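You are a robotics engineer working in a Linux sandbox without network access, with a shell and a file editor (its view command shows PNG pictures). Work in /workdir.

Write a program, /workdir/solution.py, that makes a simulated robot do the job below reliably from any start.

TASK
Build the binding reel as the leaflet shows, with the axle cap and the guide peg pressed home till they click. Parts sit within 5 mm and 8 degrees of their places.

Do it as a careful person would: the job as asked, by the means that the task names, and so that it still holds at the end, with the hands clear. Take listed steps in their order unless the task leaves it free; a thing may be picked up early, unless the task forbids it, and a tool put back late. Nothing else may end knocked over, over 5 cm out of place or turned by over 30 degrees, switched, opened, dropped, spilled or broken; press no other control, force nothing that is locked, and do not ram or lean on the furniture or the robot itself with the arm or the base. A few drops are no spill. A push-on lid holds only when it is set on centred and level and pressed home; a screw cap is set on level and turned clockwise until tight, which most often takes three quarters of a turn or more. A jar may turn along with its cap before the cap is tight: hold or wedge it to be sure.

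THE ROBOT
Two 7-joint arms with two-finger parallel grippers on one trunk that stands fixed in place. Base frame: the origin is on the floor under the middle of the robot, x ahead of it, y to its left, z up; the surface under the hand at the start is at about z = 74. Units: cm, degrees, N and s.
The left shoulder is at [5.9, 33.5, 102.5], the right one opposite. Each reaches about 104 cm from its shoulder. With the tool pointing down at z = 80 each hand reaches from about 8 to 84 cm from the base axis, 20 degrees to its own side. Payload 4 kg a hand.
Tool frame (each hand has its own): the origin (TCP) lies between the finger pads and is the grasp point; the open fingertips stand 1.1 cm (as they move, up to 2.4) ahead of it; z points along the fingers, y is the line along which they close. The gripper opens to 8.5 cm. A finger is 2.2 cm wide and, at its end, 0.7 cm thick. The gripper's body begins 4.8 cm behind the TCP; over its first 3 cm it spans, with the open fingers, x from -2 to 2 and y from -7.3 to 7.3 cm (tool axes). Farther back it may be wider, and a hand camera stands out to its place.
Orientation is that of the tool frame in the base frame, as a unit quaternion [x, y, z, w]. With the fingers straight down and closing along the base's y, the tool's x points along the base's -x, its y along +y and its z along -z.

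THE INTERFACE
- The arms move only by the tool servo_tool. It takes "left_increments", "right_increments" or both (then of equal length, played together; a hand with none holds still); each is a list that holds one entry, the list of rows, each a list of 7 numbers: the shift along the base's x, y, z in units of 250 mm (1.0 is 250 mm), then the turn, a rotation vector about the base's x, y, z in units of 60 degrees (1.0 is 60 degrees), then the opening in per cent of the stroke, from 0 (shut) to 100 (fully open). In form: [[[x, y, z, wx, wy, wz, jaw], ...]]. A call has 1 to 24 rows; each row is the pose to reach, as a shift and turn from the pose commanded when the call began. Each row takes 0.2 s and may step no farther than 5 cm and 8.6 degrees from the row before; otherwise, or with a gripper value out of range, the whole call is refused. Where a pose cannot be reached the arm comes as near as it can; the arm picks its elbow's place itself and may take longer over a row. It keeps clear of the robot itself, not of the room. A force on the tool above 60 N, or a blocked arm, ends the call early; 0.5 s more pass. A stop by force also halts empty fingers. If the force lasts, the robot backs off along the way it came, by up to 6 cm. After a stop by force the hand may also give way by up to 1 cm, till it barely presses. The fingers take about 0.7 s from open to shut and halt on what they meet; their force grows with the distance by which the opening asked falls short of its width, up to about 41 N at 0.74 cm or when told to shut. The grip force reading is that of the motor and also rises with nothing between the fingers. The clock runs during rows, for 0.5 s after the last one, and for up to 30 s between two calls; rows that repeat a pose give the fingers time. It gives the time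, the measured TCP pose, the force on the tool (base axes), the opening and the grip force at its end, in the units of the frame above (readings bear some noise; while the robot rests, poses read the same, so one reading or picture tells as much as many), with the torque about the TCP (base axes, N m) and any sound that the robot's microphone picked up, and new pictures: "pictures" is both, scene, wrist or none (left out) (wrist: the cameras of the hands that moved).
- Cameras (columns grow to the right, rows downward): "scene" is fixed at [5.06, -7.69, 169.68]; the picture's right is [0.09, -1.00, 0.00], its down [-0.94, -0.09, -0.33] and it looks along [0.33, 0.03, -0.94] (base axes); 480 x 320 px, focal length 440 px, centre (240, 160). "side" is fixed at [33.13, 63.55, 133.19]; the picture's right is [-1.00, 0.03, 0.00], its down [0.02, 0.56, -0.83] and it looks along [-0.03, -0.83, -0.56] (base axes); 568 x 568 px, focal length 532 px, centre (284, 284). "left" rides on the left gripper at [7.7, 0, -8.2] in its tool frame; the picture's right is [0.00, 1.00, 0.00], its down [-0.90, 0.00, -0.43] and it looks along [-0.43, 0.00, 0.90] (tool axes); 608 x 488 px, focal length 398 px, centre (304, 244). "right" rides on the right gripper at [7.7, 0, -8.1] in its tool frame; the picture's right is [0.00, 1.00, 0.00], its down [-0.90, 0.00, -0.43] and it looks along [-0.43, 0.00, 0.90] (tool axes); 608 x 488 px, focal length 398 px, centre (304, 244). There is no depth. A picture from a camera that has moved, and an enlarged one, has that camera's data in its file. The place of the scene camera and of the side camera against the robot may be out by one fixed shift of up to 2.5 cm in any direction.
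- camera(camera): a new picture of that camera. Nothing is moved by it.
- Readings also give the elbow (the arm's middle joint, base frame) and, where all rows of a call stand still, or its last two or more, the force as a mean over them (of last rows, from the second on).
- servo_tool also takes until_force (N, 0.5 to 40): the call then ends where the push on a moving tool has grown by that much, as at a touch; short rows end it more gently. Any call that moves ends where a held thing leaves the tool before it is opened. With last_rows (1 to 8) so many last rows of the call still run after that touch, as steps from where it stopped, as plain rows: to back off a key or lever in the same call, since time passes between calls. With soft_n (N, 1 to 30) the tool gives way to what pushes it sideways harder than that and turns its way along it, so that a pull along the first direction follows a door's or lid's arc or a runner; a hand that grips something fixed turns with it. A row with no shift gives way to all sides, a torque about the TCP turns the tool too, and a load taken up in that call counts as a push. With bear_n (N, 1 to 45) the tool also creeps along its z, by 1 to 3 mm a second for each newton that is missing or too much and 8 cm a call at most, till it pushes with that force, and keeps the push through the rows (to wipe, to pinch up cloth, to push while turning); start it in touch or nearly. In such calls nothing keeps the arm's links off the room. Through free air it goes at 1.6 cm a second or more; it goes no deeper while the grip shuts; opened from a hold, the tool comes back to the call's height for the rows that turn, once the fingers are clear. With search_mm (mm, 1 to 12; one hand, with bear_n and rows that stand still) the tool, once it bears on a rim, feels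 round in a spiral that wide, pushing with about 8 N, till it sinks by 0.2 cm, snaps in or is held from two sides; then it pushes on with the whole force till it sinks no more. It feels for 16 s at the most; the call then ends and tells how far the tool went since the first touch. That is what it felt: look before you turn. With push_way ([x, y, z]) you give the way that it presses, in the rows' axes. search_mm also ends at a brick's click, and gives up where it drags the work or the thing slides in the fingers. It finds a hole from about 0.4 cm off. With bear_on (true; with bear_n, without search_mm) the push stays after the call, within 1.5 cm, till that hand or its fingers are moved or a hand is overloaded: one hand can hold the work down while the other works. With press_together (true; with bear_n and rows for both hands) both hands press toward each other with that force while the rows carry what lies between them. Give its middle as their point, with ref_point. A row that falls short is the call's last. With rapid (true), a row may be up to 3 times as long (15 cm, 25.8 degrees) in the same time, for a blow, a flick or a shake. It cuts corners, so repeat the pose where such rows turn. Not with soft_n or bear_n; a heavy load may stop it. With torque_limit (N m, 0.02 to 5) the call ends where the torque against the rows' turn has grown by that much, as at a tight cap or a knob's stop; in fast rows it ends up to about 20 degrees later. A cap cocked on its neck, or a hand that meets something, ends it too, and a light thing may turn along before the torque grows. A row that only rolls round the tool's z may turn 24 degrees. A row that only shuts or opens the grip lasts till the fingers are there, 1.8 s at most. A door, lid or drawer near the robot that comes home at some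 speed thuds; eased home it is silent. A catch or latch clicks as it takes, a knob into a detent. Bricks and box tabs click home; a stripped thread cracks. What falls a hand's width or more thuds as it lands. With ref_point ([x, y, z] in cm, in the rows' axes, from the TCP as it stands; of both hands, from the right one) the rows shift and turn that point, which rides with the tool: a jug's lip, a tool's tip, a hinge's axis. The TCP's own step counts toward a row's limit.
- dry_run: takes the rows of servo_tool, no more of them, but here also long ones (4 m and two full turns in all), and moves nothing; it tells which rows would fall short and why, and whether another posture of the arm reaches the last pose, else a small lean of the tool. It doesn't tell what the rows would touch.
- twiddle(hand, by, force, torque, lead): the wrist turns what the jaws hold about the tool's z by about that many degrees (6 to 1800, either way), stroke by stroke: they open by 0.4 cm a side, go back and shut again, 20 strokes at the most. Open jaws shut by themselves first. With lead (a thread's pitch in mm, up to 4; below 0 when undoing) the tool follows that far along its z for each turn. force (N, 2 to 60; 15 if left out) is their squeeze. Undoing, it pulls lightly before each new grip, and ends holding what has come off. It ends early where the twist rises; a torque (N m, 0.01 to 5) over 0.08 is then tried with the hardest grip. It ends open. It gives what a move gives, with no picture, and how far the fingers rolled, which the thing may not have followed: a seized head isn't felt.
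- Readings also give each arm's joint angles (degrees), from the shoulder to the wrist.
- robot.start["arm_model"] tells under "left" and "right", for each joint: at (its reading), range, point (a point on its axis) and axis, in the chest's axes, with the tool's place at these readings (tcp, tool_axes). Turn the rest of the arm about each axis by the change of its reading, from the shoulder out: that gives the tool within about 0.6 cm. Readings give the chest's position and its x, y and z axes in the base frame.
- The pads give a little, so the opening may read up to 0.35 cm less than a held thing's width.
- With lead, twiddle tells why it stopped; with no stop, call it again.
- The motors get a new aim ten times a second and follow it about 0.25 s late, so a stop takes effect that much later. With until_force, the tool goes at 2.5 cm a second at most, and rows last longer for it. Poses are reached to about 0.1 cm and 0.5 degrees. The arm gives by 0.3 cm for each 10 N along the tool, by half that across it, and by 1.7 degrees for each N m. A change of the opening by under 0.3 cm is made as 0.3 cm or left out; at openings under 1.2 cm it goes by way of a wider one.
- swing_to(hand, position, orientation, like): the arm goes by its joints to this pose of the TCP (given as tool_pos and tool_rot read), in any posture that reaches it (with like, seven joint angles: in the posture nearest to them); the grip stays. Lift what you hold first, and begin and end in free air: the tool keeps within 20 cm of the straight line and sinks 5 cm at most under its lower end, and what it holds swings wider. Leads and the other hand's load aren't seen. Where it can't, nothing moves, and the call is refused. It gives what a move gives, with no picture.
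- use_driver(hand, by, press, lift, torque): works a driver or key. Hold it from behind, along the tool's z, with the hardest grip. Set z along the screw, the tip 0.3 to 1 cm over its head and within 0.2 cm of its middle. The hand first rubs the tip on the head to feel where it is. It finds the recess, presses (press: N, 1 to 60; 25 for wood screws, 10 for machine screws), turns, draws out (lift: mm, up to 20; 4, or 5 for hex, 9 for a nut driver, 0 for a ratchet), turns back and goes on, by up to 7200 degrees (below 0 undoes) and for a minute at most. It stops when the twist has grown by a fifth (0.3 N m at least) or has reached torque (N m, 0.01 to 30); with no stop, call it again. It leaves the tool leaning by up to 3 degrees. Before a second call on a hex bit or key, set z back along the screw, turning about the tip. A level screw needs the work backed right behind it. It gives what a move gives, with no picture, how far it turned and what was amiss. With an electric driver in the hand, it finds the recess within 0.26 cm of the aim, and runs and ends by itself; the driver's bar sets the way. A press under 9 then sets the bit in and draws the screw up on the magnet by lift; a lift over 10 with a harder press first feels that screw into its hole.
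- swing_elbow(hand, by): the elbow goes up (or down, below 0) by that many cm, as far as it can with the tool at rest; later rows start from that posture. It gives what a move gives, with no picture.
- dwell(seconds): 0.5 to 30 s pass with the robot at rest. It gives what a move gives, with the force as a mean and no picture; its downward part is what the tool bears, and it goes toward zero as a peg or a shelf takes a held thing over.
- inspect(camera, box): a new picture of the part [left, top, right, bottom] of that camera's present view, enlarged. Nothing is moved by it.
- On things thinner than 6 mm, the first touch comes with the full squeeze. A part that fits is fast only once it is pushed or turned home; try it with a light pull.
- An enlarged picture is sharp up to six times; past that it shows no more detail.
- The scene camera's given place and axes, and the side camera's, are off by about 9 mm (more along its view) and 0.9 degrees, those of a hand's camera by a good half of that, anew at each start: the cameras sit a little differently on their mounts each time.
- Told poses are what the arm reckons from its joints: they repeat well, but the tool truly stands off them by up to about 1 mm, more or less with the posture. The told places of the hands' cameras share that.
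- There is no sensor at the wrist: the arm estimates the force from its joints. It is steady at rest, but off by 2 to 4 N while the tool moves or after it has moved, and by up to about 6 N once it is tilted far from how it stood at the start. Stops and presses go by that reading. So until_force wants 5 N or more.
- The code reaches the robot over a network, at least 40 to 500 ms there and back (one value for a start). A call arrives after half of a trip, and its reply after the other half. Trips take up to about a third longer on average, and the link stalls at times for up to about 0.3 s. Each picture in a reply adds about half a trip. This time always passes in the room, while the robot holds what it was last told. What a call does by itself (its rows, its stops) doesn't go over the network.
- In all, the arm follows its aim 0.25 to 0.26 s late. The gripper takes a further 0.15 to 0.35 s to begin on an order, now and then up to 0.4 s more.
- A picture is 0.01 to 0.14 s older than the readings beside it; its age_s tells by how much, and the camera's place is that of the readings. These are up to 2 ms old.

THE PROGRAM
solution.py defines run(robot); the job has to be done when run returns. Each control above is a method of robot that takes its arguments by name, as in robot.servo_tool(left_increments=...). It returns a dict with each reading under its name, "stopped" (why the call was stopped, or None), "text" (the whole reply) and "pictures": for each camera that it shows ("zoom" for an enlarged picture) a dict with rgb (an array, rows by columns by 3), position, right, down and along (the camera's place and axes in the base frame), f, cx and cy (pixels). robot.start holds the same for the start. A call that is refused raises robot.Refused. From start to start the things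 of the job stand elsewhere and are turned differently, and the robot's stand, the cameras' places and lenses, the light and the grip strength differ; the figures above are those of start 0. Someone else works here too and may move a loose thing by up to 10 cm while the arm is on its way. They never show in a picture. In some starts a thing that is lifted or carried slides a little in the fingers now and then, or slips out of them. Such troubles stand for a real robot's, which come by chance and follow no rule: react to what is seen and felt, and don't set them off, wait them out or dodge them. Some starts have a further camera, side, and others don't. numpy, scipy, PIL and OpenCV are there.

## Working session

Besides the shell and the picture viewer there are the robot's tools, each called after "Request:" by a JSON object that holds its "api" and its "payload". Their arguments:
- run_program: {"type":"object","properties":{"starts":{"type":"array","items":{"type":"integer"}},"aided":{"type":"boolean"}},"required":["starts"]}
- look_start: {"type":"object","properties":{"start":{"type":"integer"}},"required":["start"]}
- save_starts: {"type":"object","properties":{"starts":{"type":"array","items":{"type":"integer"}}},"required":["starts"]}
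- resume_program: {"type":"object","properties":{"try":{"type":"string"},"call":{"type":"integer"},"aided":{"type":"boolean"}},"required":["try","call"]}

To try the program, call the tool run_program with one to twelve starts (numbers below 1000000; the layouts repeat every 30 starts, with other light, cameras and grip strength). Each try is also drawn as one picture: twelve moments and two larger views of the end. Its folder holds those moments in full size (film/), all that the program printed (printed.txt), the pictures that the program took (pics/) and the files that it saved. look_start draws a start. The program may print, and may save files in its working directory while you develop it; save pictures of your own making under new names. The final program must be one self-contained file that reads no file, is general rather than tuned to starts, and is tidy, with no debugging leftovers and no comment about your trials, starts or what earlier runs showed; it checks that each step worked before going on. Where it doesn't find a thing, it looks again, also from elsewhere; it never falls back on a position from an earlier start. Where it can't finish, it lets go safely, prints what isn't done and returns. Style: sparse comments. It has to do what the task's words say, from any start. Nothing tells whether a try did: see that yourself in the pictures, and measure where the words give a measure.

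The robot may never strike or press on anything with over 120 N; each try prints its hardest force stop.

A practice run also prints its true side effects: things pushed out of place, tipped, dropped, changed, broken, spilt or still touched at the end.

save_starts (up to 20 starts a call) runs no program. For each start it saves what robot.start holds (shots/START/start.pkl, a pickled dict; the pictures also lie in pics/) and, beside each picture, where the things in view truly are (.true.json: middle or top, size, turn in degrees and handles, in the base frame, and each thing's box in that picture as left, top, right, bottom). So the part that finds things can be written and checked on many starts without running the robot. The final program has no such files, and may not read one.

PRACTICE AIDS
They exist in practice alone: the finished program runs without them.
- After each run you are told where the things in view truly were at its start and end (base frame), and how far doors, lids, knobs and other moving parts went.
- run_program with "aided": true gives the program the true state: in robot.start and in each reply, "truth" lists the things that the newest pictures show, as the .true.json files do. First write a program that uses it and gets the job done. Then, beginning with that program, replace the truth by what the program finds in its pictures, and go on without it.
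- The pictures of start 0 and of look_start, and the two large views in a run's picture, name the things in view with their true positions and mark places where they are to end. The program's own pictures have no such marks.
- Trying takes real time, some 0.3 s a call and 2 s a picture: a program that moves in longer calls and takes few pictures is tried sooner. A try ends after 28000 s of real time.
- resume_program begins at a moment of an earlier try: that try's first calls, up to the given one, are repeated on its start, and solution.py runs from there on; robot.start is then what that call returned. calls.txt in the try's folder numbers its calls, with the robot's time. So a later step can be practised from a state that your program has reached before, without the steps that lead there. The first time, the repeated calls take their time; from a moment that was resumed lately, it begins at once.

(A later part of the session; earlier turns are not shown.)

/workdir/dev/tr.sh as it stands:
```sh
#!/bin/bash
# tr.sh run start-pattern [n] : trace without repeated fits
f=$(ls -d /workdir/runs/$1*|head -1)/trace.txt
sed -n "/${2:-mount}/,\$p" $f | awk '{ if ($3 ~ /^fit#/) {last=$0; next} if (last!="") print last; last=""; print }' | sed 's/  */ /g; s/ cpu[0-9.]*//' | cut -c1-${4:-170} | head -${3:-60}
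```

View /workdir/runs/024_start6/film.png

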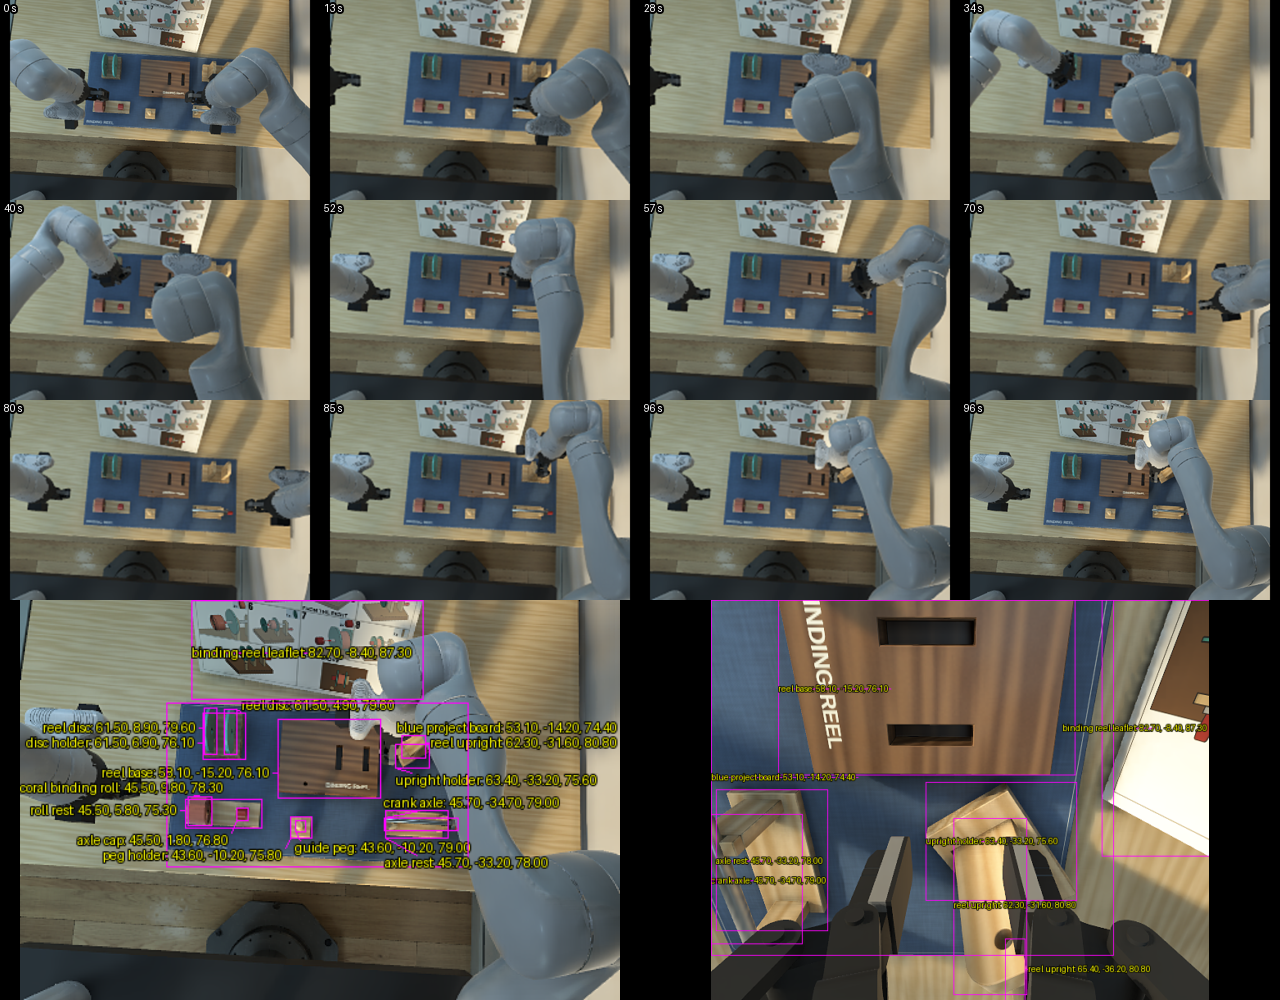

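```bash
cd /workdir; for s in 0 2 3 7 8 16; do echo == $s; awk '/mount/{p=$4} /fit#/{l=$0} / measure /{ if (match(l,/grip\[[^]]*\]/)) {g=substr(l,RSTART+5,RLENGTH-6); gsub(/ +/," ",g); n=split(g,a," "); m=0; for(i=1;i<=3;i++) if (a[i]^2>.09) m=1; for(i=4;i<=6;i++) if (a[i]^2>9) m=1; if(m) print $1,p,g}}' runs/024_start$s/trace.txt; done; dev/tr.sh 024_start16 "mount cap" 200 200 | grep -v "servo {}" | grep -v settle | cut -c1-210 | head -90
```

```text
== 0
== 2
187 axle -0.16 -0.02 0.38 -0.23 -0.6 0.01
== 3
83 upright -0.09 0.03 0.41 -0. 0.14 0.19
== 7
== 8
== 16
489 cap -0.26 0.01 0.21 0.07 -7.38 -0.26
 378 460.8 mount cap
 378 460.8 fetch cap
 378 460.8 plan cap P[-16.1 -7.4 2. ] lean180 cam0 . (0 0.78 3.35) -> plan(left c0.5 w2.4)
 378 460.8 take cap plan(left c0.5 w2.4)
 382 468.8 travel left P[-19.2 -7.4 12.4] lean15 cam0 j [ -2 26 -32 117 1 33 62] elbow y 42 5s
 383 468.8 fit#87 roll re:0.99/34 cap:0.99/11 | 
 383 468.8 refit roll rest . -> True
 383 468.8 fit#88 cap:0.99/11 roll re:0.98/34 | 
 385 473.7 servo {'until_force': 9} l [-17.92 -12.35 3.85] F[ 1. -0. 1.]
 387 476.2 jaw left 1.06 -> 2.31
 387 476.2 insert cap
 387 476.2 watch cap
 388 476.2 dry: right hand would fall short: row 7, 8 (row 7: joint 6, 7 at its end (1 is at the shoulder); short by 0.3 cm and 18.0 degrees; another postur
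 389 476.2 dry: right hand would fall short: row 8, 9 (row 8: joint 6, 7 at its end (1 is at the shoulder); short by 0.3 cm and 18.0 degrees; another postur
 390 476.2 dry: right hand would fall short: row 8, 9 (row 8: joint 6, 7 at its end (1 is at the shoulder); short by 0.3 cm and 19.0 degrees; another postur
 391 476.2 dry: right hand would fall short: row 8, 9 (row 8: joint 6, 7 at its end (1 is at the shoulder); short by 0.2 cm and 20.0 degrees; another postur
 392 476.2 dry: right hand would fall short: row 8, 9 (row 8: joint 6, 7 at its end (1 is at the shoulder); short by 0.2 cm and 21.0 degrees; another postur
 393 476.2 dry: right hand would fall short: row 8, 9 (row 8: joint 6, 7 at its end (1 is at the shoulder); short by 0.2 cm and 21.0 degrees; another postur
 394 476.2 dry: right hand would fall short: row 8, 9 (row 8: joint 6, 7 at its end (1 is at the shoulder); short by 0.2 cm and 22.0 degrees; another postur
 395 476.2 dry: right hand would fall short: row 8, 9 (row 8: joint 6, 7 at its end (1 is at the shoulder); short by 0.3 cm and 23.0 degrees; another postur
 396 476.2 dry: right hand would fall short: row 9, 10 (row 9: joint 6, 7 at its end (1 is at the shoulder); short by 0.3 cm and 18.0 degrees; another postu
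 397 476.2 dry: right hand would fall short: row 8, 9, 10 (row 8: joint 6, 7 at its end (1 is at the shoulder); short by 0.4 cm and 43.0 degrees; another po
 398 476.2 dry: right hand would fall short: row 8, 9 (row 8: joint 6, 7 at its end (1 is at the shoulder); short by 0.3 cm and 27.0 degrees; another postur
 399 476.2 dry: right hand would fall short: row 7, 8, 9 (row 7: joint 6, 7 at its end (1 is at the shoulder); short by 0.5 cm and 54.0 degrees; another pos
 400 476.2 dry: right hand would fall short: row 9, 10 (row 9: joint 6, 7 at its end (1 is at the shoulder); short by 0.4 cm and 33.0 degrees; another postu
 401 476.2 dry: right hand would fall short: row 10, 11 (row 10: joint 6, 7 at its end (1 is at the shoulder); short by 0.4 cm and 33.0 degrees; another pos
 402 476.2 dry: right hand would fall short: row 10, 11 (row 10: joint 6, 7 at its end (1 is at the shoulder); short by 0.3 cm and 34.0 degrees; another pos
 403 476.2 dry: right hand would fall short: row 10, 11 (row 10: joint 6, 7 at its end (1 is at the shoulder); short by 0.3 cm and 34.0 degrees; another pos
 404 476.2 dry: right hand would fall short: row 10, 11 (row 10: joint 6, 7 at its end (1 is at the shoulder); short by 0.4 cm and 34.0 degrees; another pos
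 405 476.2 dry: right hand would fall short: row 10, 11 (row 10: joint 6, 7 at its end (1 is at the shoulder); short by 0.4 cm and 34.0 degrees; another pos
 406 476.2 dry: right hand would fall short: row 10, 11 (row 10: joint 6, 7 at its end (1 is at the shoulder); short by 0.4 cm and 34.0 degrees; another pos
 407 476.2 dry: right hand would fall short: row 10, 11 (row 10: joint 6, 7 at its end (1 is at the shoulder); short by 0.4 cm and 35.0 degrees; another pos
 408 476.2 dry: right hand would fall short: row 11, 12 (row 11: joint 6, 7 at its end (1 is at the shoulder); short by 0.4 cm and 35.0 degrees; another pos
 409 476.2 dry: right hand would fall short: row 11, 12 (row 11: joint 6, 7 at its end (1 is at the shoulder); short by 0.3 cm and 31.0 degrees; another pos
 410 476.2 dry: right hand would fall short: row 9, 10 (row 9: joint 6, 7 at its end (1 is at the shoulder); short by 0.4 cm and 36.0 degrees; another postu
 411 476.2 dry: right hand would fall short: row 10, 11 (row 10: joint 6, 7 at its end (1 is at the shoulder); short by 0.4 cm and 37.0 degrees; another pos
 412 476.2 dry: right hand would fall short: row 8, 9, 10 (row 8: joint 6, 7 at its end (1 is at the shoulder); short by 0.3 cm and 30.0 degrees; another po
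 413 476.2 dry: right hand would fall short: row 9, 10, 11 (row 9: joint 6, 7 at its end (1 is at the shoulder); short by 0.3 cm and 31.0 degrees; another p
 414 476.2 dry: right hand would fall short: row 9, 10, 11 (row 9: joint 6, 7 at its end (1 is at the shoulder); short by 0.4 cm and 31.0 degrees; another p
 415 476.2 dry: right hand would fall short: row 9, 10, 11 (row 9: joint 6, 7 at its end (1 is at the shoulder); short by 0.2 cm and 32.0 degrees; another p
 416 476.2 dry: right hand would fall short: row 9, 10, 11 (row 9: joint 6, 7 at its end (1 is at the shoulder); short by 0.2 cm and 32.0 degrees; another p
 417 476.2 dry: right hand would fall short: row 9, 10, 11 (row 9: joint 6, 7 at its end (1 is at the shoulder); short by 0.3 cm and 33.0 degrees; another p
 418 476.2 dry: right hand would fall short: row 9, 10, 11 (row 9: joint 6, 7 at its end (1 is at the shoulder); short by 0.2 cm and 33.0 degrees; another p
 419 476.2 dry: right hand would fall short: row 9, 10, 11 (row 9: joint 6, 7 at its end (1 is at the shoulder); short by 0.3 cm and 34.0 degrees; another p
 420 476.2 dry: right hand would fall short: row 10, 11, 12 (row 10: joint 6, 7 at its end (1 is at the shoulder); short by 0.3 cm and 34.0 degrees; another
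 421 476.2 dry: right hand would fall short: row 10, 11, 12 (row 10: joint 6, 7 at its end (1 is at the shoulder); short by 0.2 cm and 30.0 degrees; another
 422 476.2 dry: right hand would fall short: row 8, 9, 10 (row 8: joint 6, 7 at its end (1 is at the shoulder); short by 0.3 cm and 42.0 degrees; another po
 423 476.2 dry: right hand would fall short: row 9, 10, 11 (row 9: joint 6, 7 at its end (1 is at the shoulder); short by 0.3 cm and 44.0 degrees; another p
 428 497.1 travel left P[-7.5 4.9 11.4] lean16 cam-0 j [ 13 43 -26 86 5 46 55] elbow y 35 3s
 428 497.1 watch cap
 429 497.1 dry: right hand would fall short: row 6, 7, 8, 9, 10, 11 (row 6: joint 6, 7 at its end (1 is at the shoulder); short by 0.3 cm and 128.0 degrees;
 430 497.1 dry: right hand would fall short: row 6, 7, 8, 9, 10, 11 (row 6: joint 6, 7 at its end (1 is at the shoulder); short by 0.3 cm and 128.0 degrees;
 431 497.1 dry: right hand would fall short: row 6, 7, 8, 9, 10 (row 6: joint 7 at its end (1 is at the shoulder); short by 0.3 cm and 124.0 degrees; anothe
 432 497.1 dry: right hand would fall short: row 6, 7, 8, 9, 10 (row 6: joint 6, 7 at its end (1 is at the shoulder); short by 0.5 cm and 120.0 degrees; ano
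 433 497.1 dry: right hand would fall short: row 6, 7, 8, 9, 10 (row 6: joint 6, 7 at its end (1 is at the shoulder); short by 0.4 cm and 116.0 degrees; ano
 434 497.1 dry: right hand would fall short: row 6, 7, 8, 9, 10 (row 6: joint 6, 7 at its end (1 is at the shoulder); short by 0.4 cm and 118.0 degrees; ano
 435 497.1 dry: right hand would fall short: row 6, 7, 8, 9 (row 6: joint 6, 7 at its end (1 is at the shoulder); short by 0.4 cm and 114.0 degrees; another
 437 497.1 fit#89 base:0.97/31 upright:1.00/4 axle:0.92/4 disc:0.99/16 disc:0.94/53 roll:0.76/18 cap:0.94/21 | axle[-0.17 0.01 -0. -0.12 0. 0.02] roll[-0.03 0. 0.25 0. 0.39 0.21]
 437 497.1 measure cap 0.10 -> (3.34 0.14 0.58)
 437 497.1 align cap 1.55
 440 503.1 fit#90 base:0.96/30 upright:0.93/11 axle:0.67/4 disc:0.96/27 disc:0.97/59 roll:0.89/27 cap:0.94/9 | roll[ 0.01 0.01 0.32 0. 0.24 -0.04]
 440 503.1 measure cap -> (1.49 0.04 0.30)
 440 503.1 brace .
 440 503.1 reach_for . axle [-0. 1. -0.01] 0 .
 443 510.0 travel right P[13.5 4.9 11.4] lean20 cam-0 j [ 3 34 3 100 -29 49 -71] elbow y -25 7s
 444 511.1 reach_for -> right
 445 512.3 servo {'until_force': 8} r [10.59 0.02 11.42] F[ 1. -1. -0.]
 445 512.3 advance cap 1
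 446 513.8 servo {'until_force': 8} l [-6.19 0.07 11.46] F[0. 1. 0.]
 448 513.8 fit#94 base:0.90/30 upright:0.96/5 disc:0.87/13 disc:0.95/26 roll:0.91/22 cap:1.00/3 | uprigh[-0.01 -0. -0. 0.06 -1.28 -0. ] roll[-0.08 0.03 0.32 0. 0.29 0.09] grip[ 0.12 0.01 -0.22 0. -1.7
 448 513.8 regard right . 28 .
 449 513.8 dry: right hand would fall short: row 8, 9, 10 (row 8: joint 6, 7 at its end (1 is at the shoulder); short by 0.2 cm and 41.0 degrees; another po
 450 513.8 dry: right hand would fall short: row 8, 9 (row 8: joint 6, 7 at its end (1 is at the shoulder); short by 0.3 cm and 28.0 degrees; another postur
 451 513.8 dry: right hand would fall short: row 7, 8, 9 (row 7: joint 6, 7 at its end (1 is at the shoulder); short by 0.4 cm and 57.0 degrees; another pos
 452 513.8 dry: right hand would fall short: row 8, 9 (row 8: joint 6, 7 at its end (1 is at the shoulder); short by 0.3 cm and 23.0 degrees; another postur
 453 513.8 dry: right hand would fall short: row 8, 9 (row 8: joint 6, 7 at its end (1 is at the shoulder); short by 0.2 cm and 24.0 degrees; another postur
 454 513.8 dry: right hand would fall short: row 8, 9 (row 8: joint 6, 7 at its end (1 is at the shoulder); short by 0.2 cm and 25.0 degrees; another postur
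 455 513.8 dry: right hand would fall short: row 8, 9 (row 8: joint 6, 7 at its end (1 is at the shoulder); short by 0.2 cm and 25.0 degrees; another postur
 456 513.8 dry: right hand would fall short: row 8, 9 (row 8: joint 6, 7 at its end (1 is at the shoulder); short by 0.3 cm and 26.0 degrees; another postur
 457 513.8 dry: right hand would fall short: row 8, 9 (row 8: joint 6, 7 at its end (1 is at the shoulder); short by 0.3 cm and 27.0 degrees; another postur
 458 513.8 dry: right hand would fall short: row 9, 10 (row 9: joint 6, 7 at its end (1 is at the shoulder); short by 0.2 cm and 23.0 degrees; another postu
 459 513.8 dry: right hand would fall short: row 8, 9, 10 (row 8: joint 6, 7 at its end (1 is at the shoulder); short by 0.4 cm and 43.0 degrees; another po
 460 513.8 dry: right hand would fall short: row 8, 9 (row 8: joint 6, 7 at its end (1 is at the shoulder); short by 0.3 cm and 27.0 degrees; another postur
 461 513.8 dry: right hand would fall short: row 9, 10, 11 (row 9: joint 6, 7 at its end (1 is at the shoulder); short by 0.3 cm and 34.0 degrees; another p
 462 513.8 dry: right hand would fall short: row 9, 10, 11 (row 9: joint 6, 7 at its end (1 is at the shoulder); short by 0.4 cm and 34.0 degrees; another p
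 463 513.8 dry: right hand would fall short: row 9, 10, 11 (row 9: joint 6, 7 at its end (1 is at the shoulder); short by 0.3 cm and 34.0 degrees; another p
 464 513.8 dry: right hand would fall short: row 9, 10, 11 (row 9: joint 6, 7 at its end (1 is at the shoulder); short by 0.3 cm and 35.0 degrees; another p
 465 513.8 dry: right hand would fall short: row 9, 10, 11 (row 9: joint 6, 7 at its end (1 is at the shoulder); short by 0.3 cm and 35.0 degrees; another p
 466 513.8 dry: right hand would fall short: row 9, 10, 11 (row 9: joint 6, 7 at its end (1 is at the shoulder); short by 0.3 cm and 36.0 degrees; another p
 467 513.8 dry: right hand would fall short: row 10, 11, 12 (row 10: joint 6, 7 at its end (1 is at the shoulder); short by 0.3 cm and 37.0 degrees; another
```

```bash
cd /workdir; sed -i 's#| awk#| grep -v -e " dry: " -e " settle " | awk#' dev/tr.sh; dev/tr.sh 024_start16 "^ 448.*regard" 200 200 | awk '/servo \{\}/{n++; if(n%4) next} {print}' | cut -c1-200 | head -75
```

```text
 448 513.8 regard right . 28 .
 489 537.6 regard -> <lib.View object at 0x7f8d19e97c20>
 489 537.6 fit#97 base:0.88/32 upright:1.00/0 upright:0.96/5 axle:0.81/2 disc:0.88/13 disc:0.95/42 roll:0.93/29 cap:0.99/7 | uprigh[-0.01 -0. 0. 0.05 -1.43 0. ] axle[-0.26 0.02 0. 0.05 -0.01 0.04] rol
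 489 537.6 measure cap 0.10 -> (0.97 0.24 7.15)
 489 537.6 advance -> 0.97
 489 537.6 snap cap left
 493 543.8 servo {} l [-5.61 0.03 11.47] F[ 0. 2. -0.] r [ 2.66 -8.79 34.56] F[-1. 0. -0.]
 497 548.2 servo {} l [-5.1 0.02 11.5 ] F[-0. -0. 1.] r [ 2.72 -8.68 34.58] F[-1. -1. 0.]
 501 553.2 servo {} l [-4.63 0.08 11.5 ] F[-1. 1. 1.] r [ 2.65 -8.67 34.52] F[ 0. -2. -0.]
 501 553.2 release base
 504 557.8 secure cap
 506 557.8 fit#98 base:0.99/49 upright:1.00/7 disc:0.92/46 disc:0.97/59 roll:0.85/42 cap:1.00/12 | disc[0.19 0.03 0.04 0. 0.26 0.14] roll[0.12 0.04 0.29 0. 0.36 0.1 ] cap[ 0.79 0.05 0.01 0. -0.17 0.03
 506 557.8 measure cap 0.10 -> (-0.15 0.05 0.17)
 506 557.8 push_home cap
 506 557.8 brace .
 506 557.8 reach_for . axle [ 0. 1. -0.01] 0 .
 510 567.7 travel right P[13.2 4.9 11.6] lean10 cam-0 j [ 6 33 -3 98 -11 48 -91] elbow y -23 10s
 512 569.7 reach_for -> right
 513 570.9 servo {'until_force': 8} r [10.3 0. 11.64] F[ 2. -0. -1.]
 513 570.9 reach_for . cap [ 0. -1. 0.01] -0.15
 517 577.9 travel left P[-7.8 5.1 10.5] lean10 cam90 j [ 30 42 0 84 -11 50 -24] elbow y 27 5s
 518 579.1 reach_for -> left
 518 579.1 snap cap left 0.30
 522 583.6 servo {} l [-6.72 -0.01 10.59] F[-4. 1. -0.] r [10.43 0.03 11.56] F[ 4. -0. 0.]
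 526 588.2 servo {} l [-6.7 0.04 10.43] F[-8. -0. 2.] r [10.42 0.07 11.67] F[ 9. -1. -1.]
 530 592.8 servo {} l [-6.6 0.03 10.48] F[-17. 1. 0.] r [10.43 -0.05 11.64] F[15. 0. -1.]
 532 595.1 heard: snap
 537 599.8 fit#99 base:0.98/10 upright:0.84/1 upright:0.90/3 disc:0.90/22 disc:0.86/35 roll:0.99/5 cap:0.95/10 | base[-0.12 -0.05 0. 0. 0. 0.08] roll[ 0.06 -0.03 0.17 0. -0.58 0.32] cap[ 0.2 -0.01 0.0
 537 599.8 measure cap 0.10 -> (-0.24 0.01 0.73)
 537 599.8 mount peg
 537 599.8 fetch peg
 537 599.8 plan peg P[-4. -9.5 0.6] lean90 cam-0 . (0 0.82 3.45) -> plan(left c0.0 w1.8)
 537 599.8 take peg plan(left c0.0 w1.8)
 540 606.0 travel left P[-4. -9.5 17. ] lean0 cam30 j [ 42 31 -10 90 6 60 5] elbow y 27 3s
 541 606.0 fit#101 peg hol:0.99/17 peg:0.68/11 | 
 541 606.0 refit peg holder . -> True
 541 606.0 fit#102 peg:0.94/11 peg hol:0.99/17 | 
 543 610.6 servo {'until_force': 9} l [ -4.9 -14.48 8.22] F[1. 0. 0.]
 545 613.1 jaw left 0.50 -> 1.76
 545 613.1 insert peg
 545 613.1 watch peg
 549 618.5 travel left P[-3.7 -0.8 12.1] lean0 cam45 j [39 41 -6 80 4 59 -1] elbow y 24 2s
 549 618.5 watch peg
 551 618.5 fit#103 base:0.93/30 upright:0.98/6 disc:0.86/22 disc:0.95/31 roll:0.89/15 peg:0.94/16 | base[ 0.15 -0.05 0. 0. 0. -0.01] disc[-0.18 -0.01 0.03 0. -0.21 0.61] roll[-0.26 -0.01 0.25 0. 0.21 
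 551 618.5 measure peg 0.10 -> (3.38 0.16 0.45)
 551 618.5 align peg 1.65
 561 627.9 fit#104 base:0.97/27 upright:0.97/6 disc:0.87/22 disc:0.93/23 roll:0.90/10 peg:0.93/16 | roll[-0.02 -0.01 0.18 0. -0.27 -0.31]
 561 627.9 measure peg -> (1.59 0.07 0.48)
 575 640.1 fit#105 base:0.98/27 upright:0.97/6 disc:0.87/22 disc:0.92/23 roll:0.91/11 peg:0.92/16 | roll[ 0. -0.01 0.19 0. 0.19 -0.09]
 575 640.1 measure peg -> (1.60 0.05 0.41)
 575 640.1 advance peg 0.60
 576 643.9 stop: stopped in row 10 (left hand): the force on the tool changed by as much as was asked; the commanded pose now l
 576 643.9 servo {'until_force': 7} l [-4.44 -5.63 9.7 ] F[-2. -0. 1.]
 578 643.9 fit#106 base:0.98/26 upright:1.00/6 disc:0.89/21 disc:0.92/20 roll:0.93/10 peg:0.91/13 | roll[-0.01 -0. 0.19 0. 0.1 -0.16]
 578 643.9 measure peg -> (0.96 0.02 0.90)
 578 643.9 advance -> 0.96
 579 646.0 watch peg
 579 646.0 align peg 1.65
 589 654.5 fit#107 base:0.97/27 upright:0.97/6 disc:0.88/21 disc:0.91/23 roll:0.90/11 peg:0.95/16 | roll[ 0.01 -0.01 0.2 0. 0.1 -0.07]
 589 654.5 measure peg -> (1.68 0.10 0.35)
 600 664.0 fit#108 base:0.99/28 upright:0.97/6 disc:0.88/21 disc:0.91/23 roll:0.90/12 peg:0.93/16 | roll[-0. -0.01 0.21 0. 0.27 0.09]
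 600 664.0 measure peg -> (1.62 0.01 0.59)
 600 664.0 advance peg 0.60
 601 668.0 stop: stopped in row 10 (left hand): the force on the tool changed by as much as was asked; the commanded pose now l
 601 668.0 servo {'until_force': 7} l [-4.46 -5.71 9.53] F[ 0. 1. -2.]
 603 668.0 fit#109 base:0.98/26 upright:1.00/6 disc:0.91/20 disc:0.92/21 roll:0.92/10 peg:0.94/13 | roll[-0.01 -0.01 0.19 0. 0.06 -0.16]
 603 668.0 measure peg -> (0.78 0.01 0.26)
 603 668.0 advance -> 0.78
 603 668.0 snap peg left
 604 670.1 servo {} l [-4.52 -5.73 9.53] F[ 1. 0. -1.]
 608 674.6 servo {} l [-4.49 -5.69 9.35] F[-1. -0. 8.]
 612 679.3 servo {} l [-4.42 -5.66 9.24] F[-0. 1. 13.]
 616 683.9 heard: snap
 616 683.9 servo {} l [-4.49 -5.74 8.73] F[ 0. 2. 13.]
 617 685.4 release base
```

```bash
cd /workdir; for s in 0 2 3 7 8; do echo == $s; grep -B2 -A2 "heard: snap" runs/024_start$s/trace.txt | grep servo | sed 's/  */ /g' | cut -c1-110 | awk 'NR%3!=0 || NR==0' ; grep "measure \(cap\|peg\) 0.10" runs/024_start$s/trace.txt | awk '{printf "%s %s %s %s; ",$4,$7,$8,$9}'; echo; done; dev/tr.sh 024_start8 "^ 38[0-9].*advance peg" 14 170
```

```text
== 0
 363 417.0 servo {} l [-4.87 0.03 11.32] F[-22. -0. 2.] r [10.56 -0.01 11.67] F[20. 1. 3.]
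 364 417.9 servo {} l [-4.89 0.02 11.29] F[-23. -2. 3.] r [10.55 -0.02 11.7 ] F[22. 3. 3.]
 366 420.3 servo {} l [-4.93 0.07 11.3 ] F[-3. 0. -2.] r [10.44 -0.01 11.73] F[2. 0. 1.]
 415 466.5 servo {} l [-4.48 -5.78 9.13] F[-2. 1. 12.]
 417 468.4 servo {} l [-4.52 -5.85 8.71] F[-0. -0. 10.]
 418 469.7 servo {} l [-4.52 -5.84 8.71] F[-2. -0. 4.]
cap (3.43 0.08 1.21); cap (1.25 0.16 0.53); cap (0.03 0.03 0.34); peg (3.39 0.11 0.53); peg (0.14 0.00 0.49); 
== 2
 428 470.7 servo {} l [-4.85 0.12 11.45] F[-23. 1. 6.] r [10.63 0.09 11.65] F[20. -0. 4.]
 429 471.7 servo {} l [-4.84 0.12 11.45] F[-24. 1. 6.] r [10.63 0.05 11.65] F[21. -0. 3.]
 431 474.2 servo {} l [-4.72 0.03 11.49] F[-5. 1. 3.] r [10.68 0.15 11.65] F[ 3. -1. 2.]
 481 526.3 servo {} l [-4.52 -5.72 9.17] F[ 1. 1. 13.]
 483 528.4 servo {} l [-4.59 -5.78 8.73] F[1. 2. 9.]
 484 529.9 servo {} l [-4.6 -5.8 8.72] F[-1. 1. 3.]
cap (3.58 0.15 1.98); cap (1.21 0.19 1.39); cap (0.00 0.04 0.88); peg (3.31 0.07 0.74); peg (0.15 0.01 0.46); 
== 3
 335 464.2 servo {} l [-4.89 0.03 11.5 ] F[-12. -1. 1.] r [10.5 -0.1 11.67] F[10. 1. 1.]
 336 465.3 servo {} l [-4.9 0.01 11.51] F[-14. -1. 2.] r [10.47 -0.07 11.66] F[11. 1. 1.]
 338 468.0 servo {} l [-4.86 -0.03 11.53] F[-3. -1. -1.] r [10.47 -0.08 11.66] F[ 0. -0. 1.]
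 383 521.8 servo {} l [-4.34 -5.71 9.18] F[-1. -2. 13.]
 385 524.1 servo {} l [-4.42 -5.83 8.88] F[-0. -1. 13.]
 386 525.7 servo {} l [-4.43 -5.83 8.87] F[-0. -2. 5.]
cap (3.42 0.04 0.50); cap (1.06 0.16 1.54); cap (-0.07 0.02 0.24); peg (3.33 0.08 0.99); peg (0.24 0.01 0.33); 
== 7
 384 438.5 servo {} l [-4.66 -0.38 11.31] F[-26. -1. 9.] r [10.85 0.03 11.65] F[22. -0. 3.]
 385 439.5 servo {} l [-4.66 -0.38 11.31] F[-27. -1. 9.] r [10.85 0.03 11.66] F[23. -0. 4.]
 387 441.9 servo {} l [-4.64 -0.4 11.35] F[-4. -1. 2.] r [10.8 0.06 11.71] F[ 2. -0. 1.]
 422 482.5 servo {} l [-4.36 -5.68 9.12] F[-2. 1. 19.]
 424 484.6 servo {} l [-4.47 -5.77 8.69] F[-3. 2. 16.]
 425 486.1 servo {} l [-4.48 -5.75 8.69] F[-3. -1. 7.]
cap (3.27 0.07 0.84); cap (0.86 0.10 0.32); cap (-0.13 0.04 0.30); peg (3.45 0.11 0.12); peg (0.18 0.00 0.31); 
== 8
 352 399.2 servo {} l [-4.7 0.04 11.34] F[-19. -0. 5.] r [10.64 0.13 10.58] F[21. -1. 2.]
 353 400.2 servo {} l [-4.69 0.06 11.3 ] F[-21. -0. 5.] r [10.64 0.12 10.65] F[24. -1. 2.]
 355 402.5 servo {} l [-4.7 0.04 11.39] F[-2. -1. 1.] r [10.56 0.11 10.59] F[ 4. -0. -1.]
 401 448.9 servo {} l [-4.55 -5.92 9.09] F[-1. 1. 11.]
 403 450.9 servo {} l [-4.55 -5.89 8.79] F[ 0. 0. 10.]
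 404 452.2 servo {} l [-4.57 -5.91 8.79] F[-0. 0. -1.]
cap (3.40 0.07 0.64); cap (1.25 0.13 3.49); cap (-0.22 0.03 0.51); peg (3.41 0.05 0.57); peg (0.22 0.01 0.42); 
```

```bash
cd /workdir; tail -5 runs/024_start5/trace.txt | cut -c1-330; sed -n '44,48p' runs/024_start6/calls.txt; grep -E "^ +(7[0-9]|8[0-3]) " runs/024_start3/trace.txt | grep -v -e dry -e settle | cut -c1-200 | tail -12;  grep -E "^ +(1[0-8][0-9]) " runs/024_start2/trace.txt | grep -E "jaw|measure|travel right" | cut -c1-150
```

```text
 258  312.4       stop: stopped in row 5 (left hand): the held thing left the tool; the commanded pose is now the measured one
 258  312.4    !! Missing the disc slipped from the fingers
 258  312.4    follow failed: from [ 13.1  46.3  -5.4  73.4   4.5  60.7 -17. ] to P[-6.1  5.1 15.3] lean0 cam90 [ 30.  45.   0.  65.  -0.  70. -28.] at P[-15.2   7.5  14. ] lean0 cam90 [ 17.3  43.9  -5.4  70.7   4.2  65.6 -20.8] other P[11.  -3.5 21.1] lean55 cam-109 ['stopped', 'text', 't', 'stopped in row 5 (left hand)', 'pict
 259  312.4    dry {'stopped': None, 'every row is in reach': '', 'pictures': {}} every row is in reach
 259  312.4    travel left P[-6.1  5.1 15.3] lean0 cam90 j [ 17  44  -5  71   4  66 -21] elbow y 27 2s cpu0.0
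44 91.3 s servo_tool
45 92.7 s servo_tool
46 93.6 s dry_run
47 95.8 s servo_tool
48 96.1 s dry_run
  73  123.5      fit#32 upright:1.00/42 upright:0.94/18 | 
  73  123.5     refit upright holder . -> True cpu0.1
  73  123.5     fit#33 upright:0.96/18 upright:1.00/42 | 
  75  129.2       servo {'until_force': 9} r [23.8   3.56  9.88] F[1. 2. 1.]
  79  133.8       jaw right 3.70 -> 5.00
  79  133.8   insert upright
  79  133.8    watch upright
  81  137.5    travel right P[ 8.4  5.  13.9] lean0 cam180 j [ 18  32 -16  95  11  54  50] elbow y -25 4s cpu0.1
  81  137.5    watch upright
  83  137.5     fit#34 base:0.95/63 upright:0.94/37 upright:0.97/40 | grip[-0.09  0.03  0.41 -0.    0.14  0.19]
  83  137.5    measure upright 0.10 -> (3.65 0.08 0.19) cpu0.2
  83  137.5    align upright 2.25
 102  137.1     measure upright -> (2.23 0.01 0.32) cpu0.2
 105  142.4     measure upright -> (-0.13 0.08 0.96) cpu0.2
 109  145.7    measure upright 0.10 -> (-0.07 0.01 0.32) cpu0.2
 142  164.4     travel right P[28.7 -6.2 15.6] lean17 cam-2 j [  6  22  13 112 -22  58 -71] elbow y -33 16s cpu2.0
 147  170.9       jaw right 0.80 -> 2.03
 153  182.4    travel right P[25.5  4.8 10.3] lean16 cam-1 j [  8  34  10 102 -29  49 -69] elbow y -32 4s cpu0.1
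 155  182.4    measure axle 0.10 -> (15.04 0.13 0.86) cpu0.2
 161  188.3     measure axle -> (13.28 0.17 0.41) cpu0.2
 168  193.2     measure axle -> (13.14 0.13 0.64) cpu0.2
 177  200.0     measure axle -> (12.61 0.16 1.72) cpu0.2
 183  204.1     measure axle -> (13.11 0.23 0.56) cpu0.2
 187  208.3     measure axle 0.50 -> (11.22 0.07 1.59) cpu0.2
```

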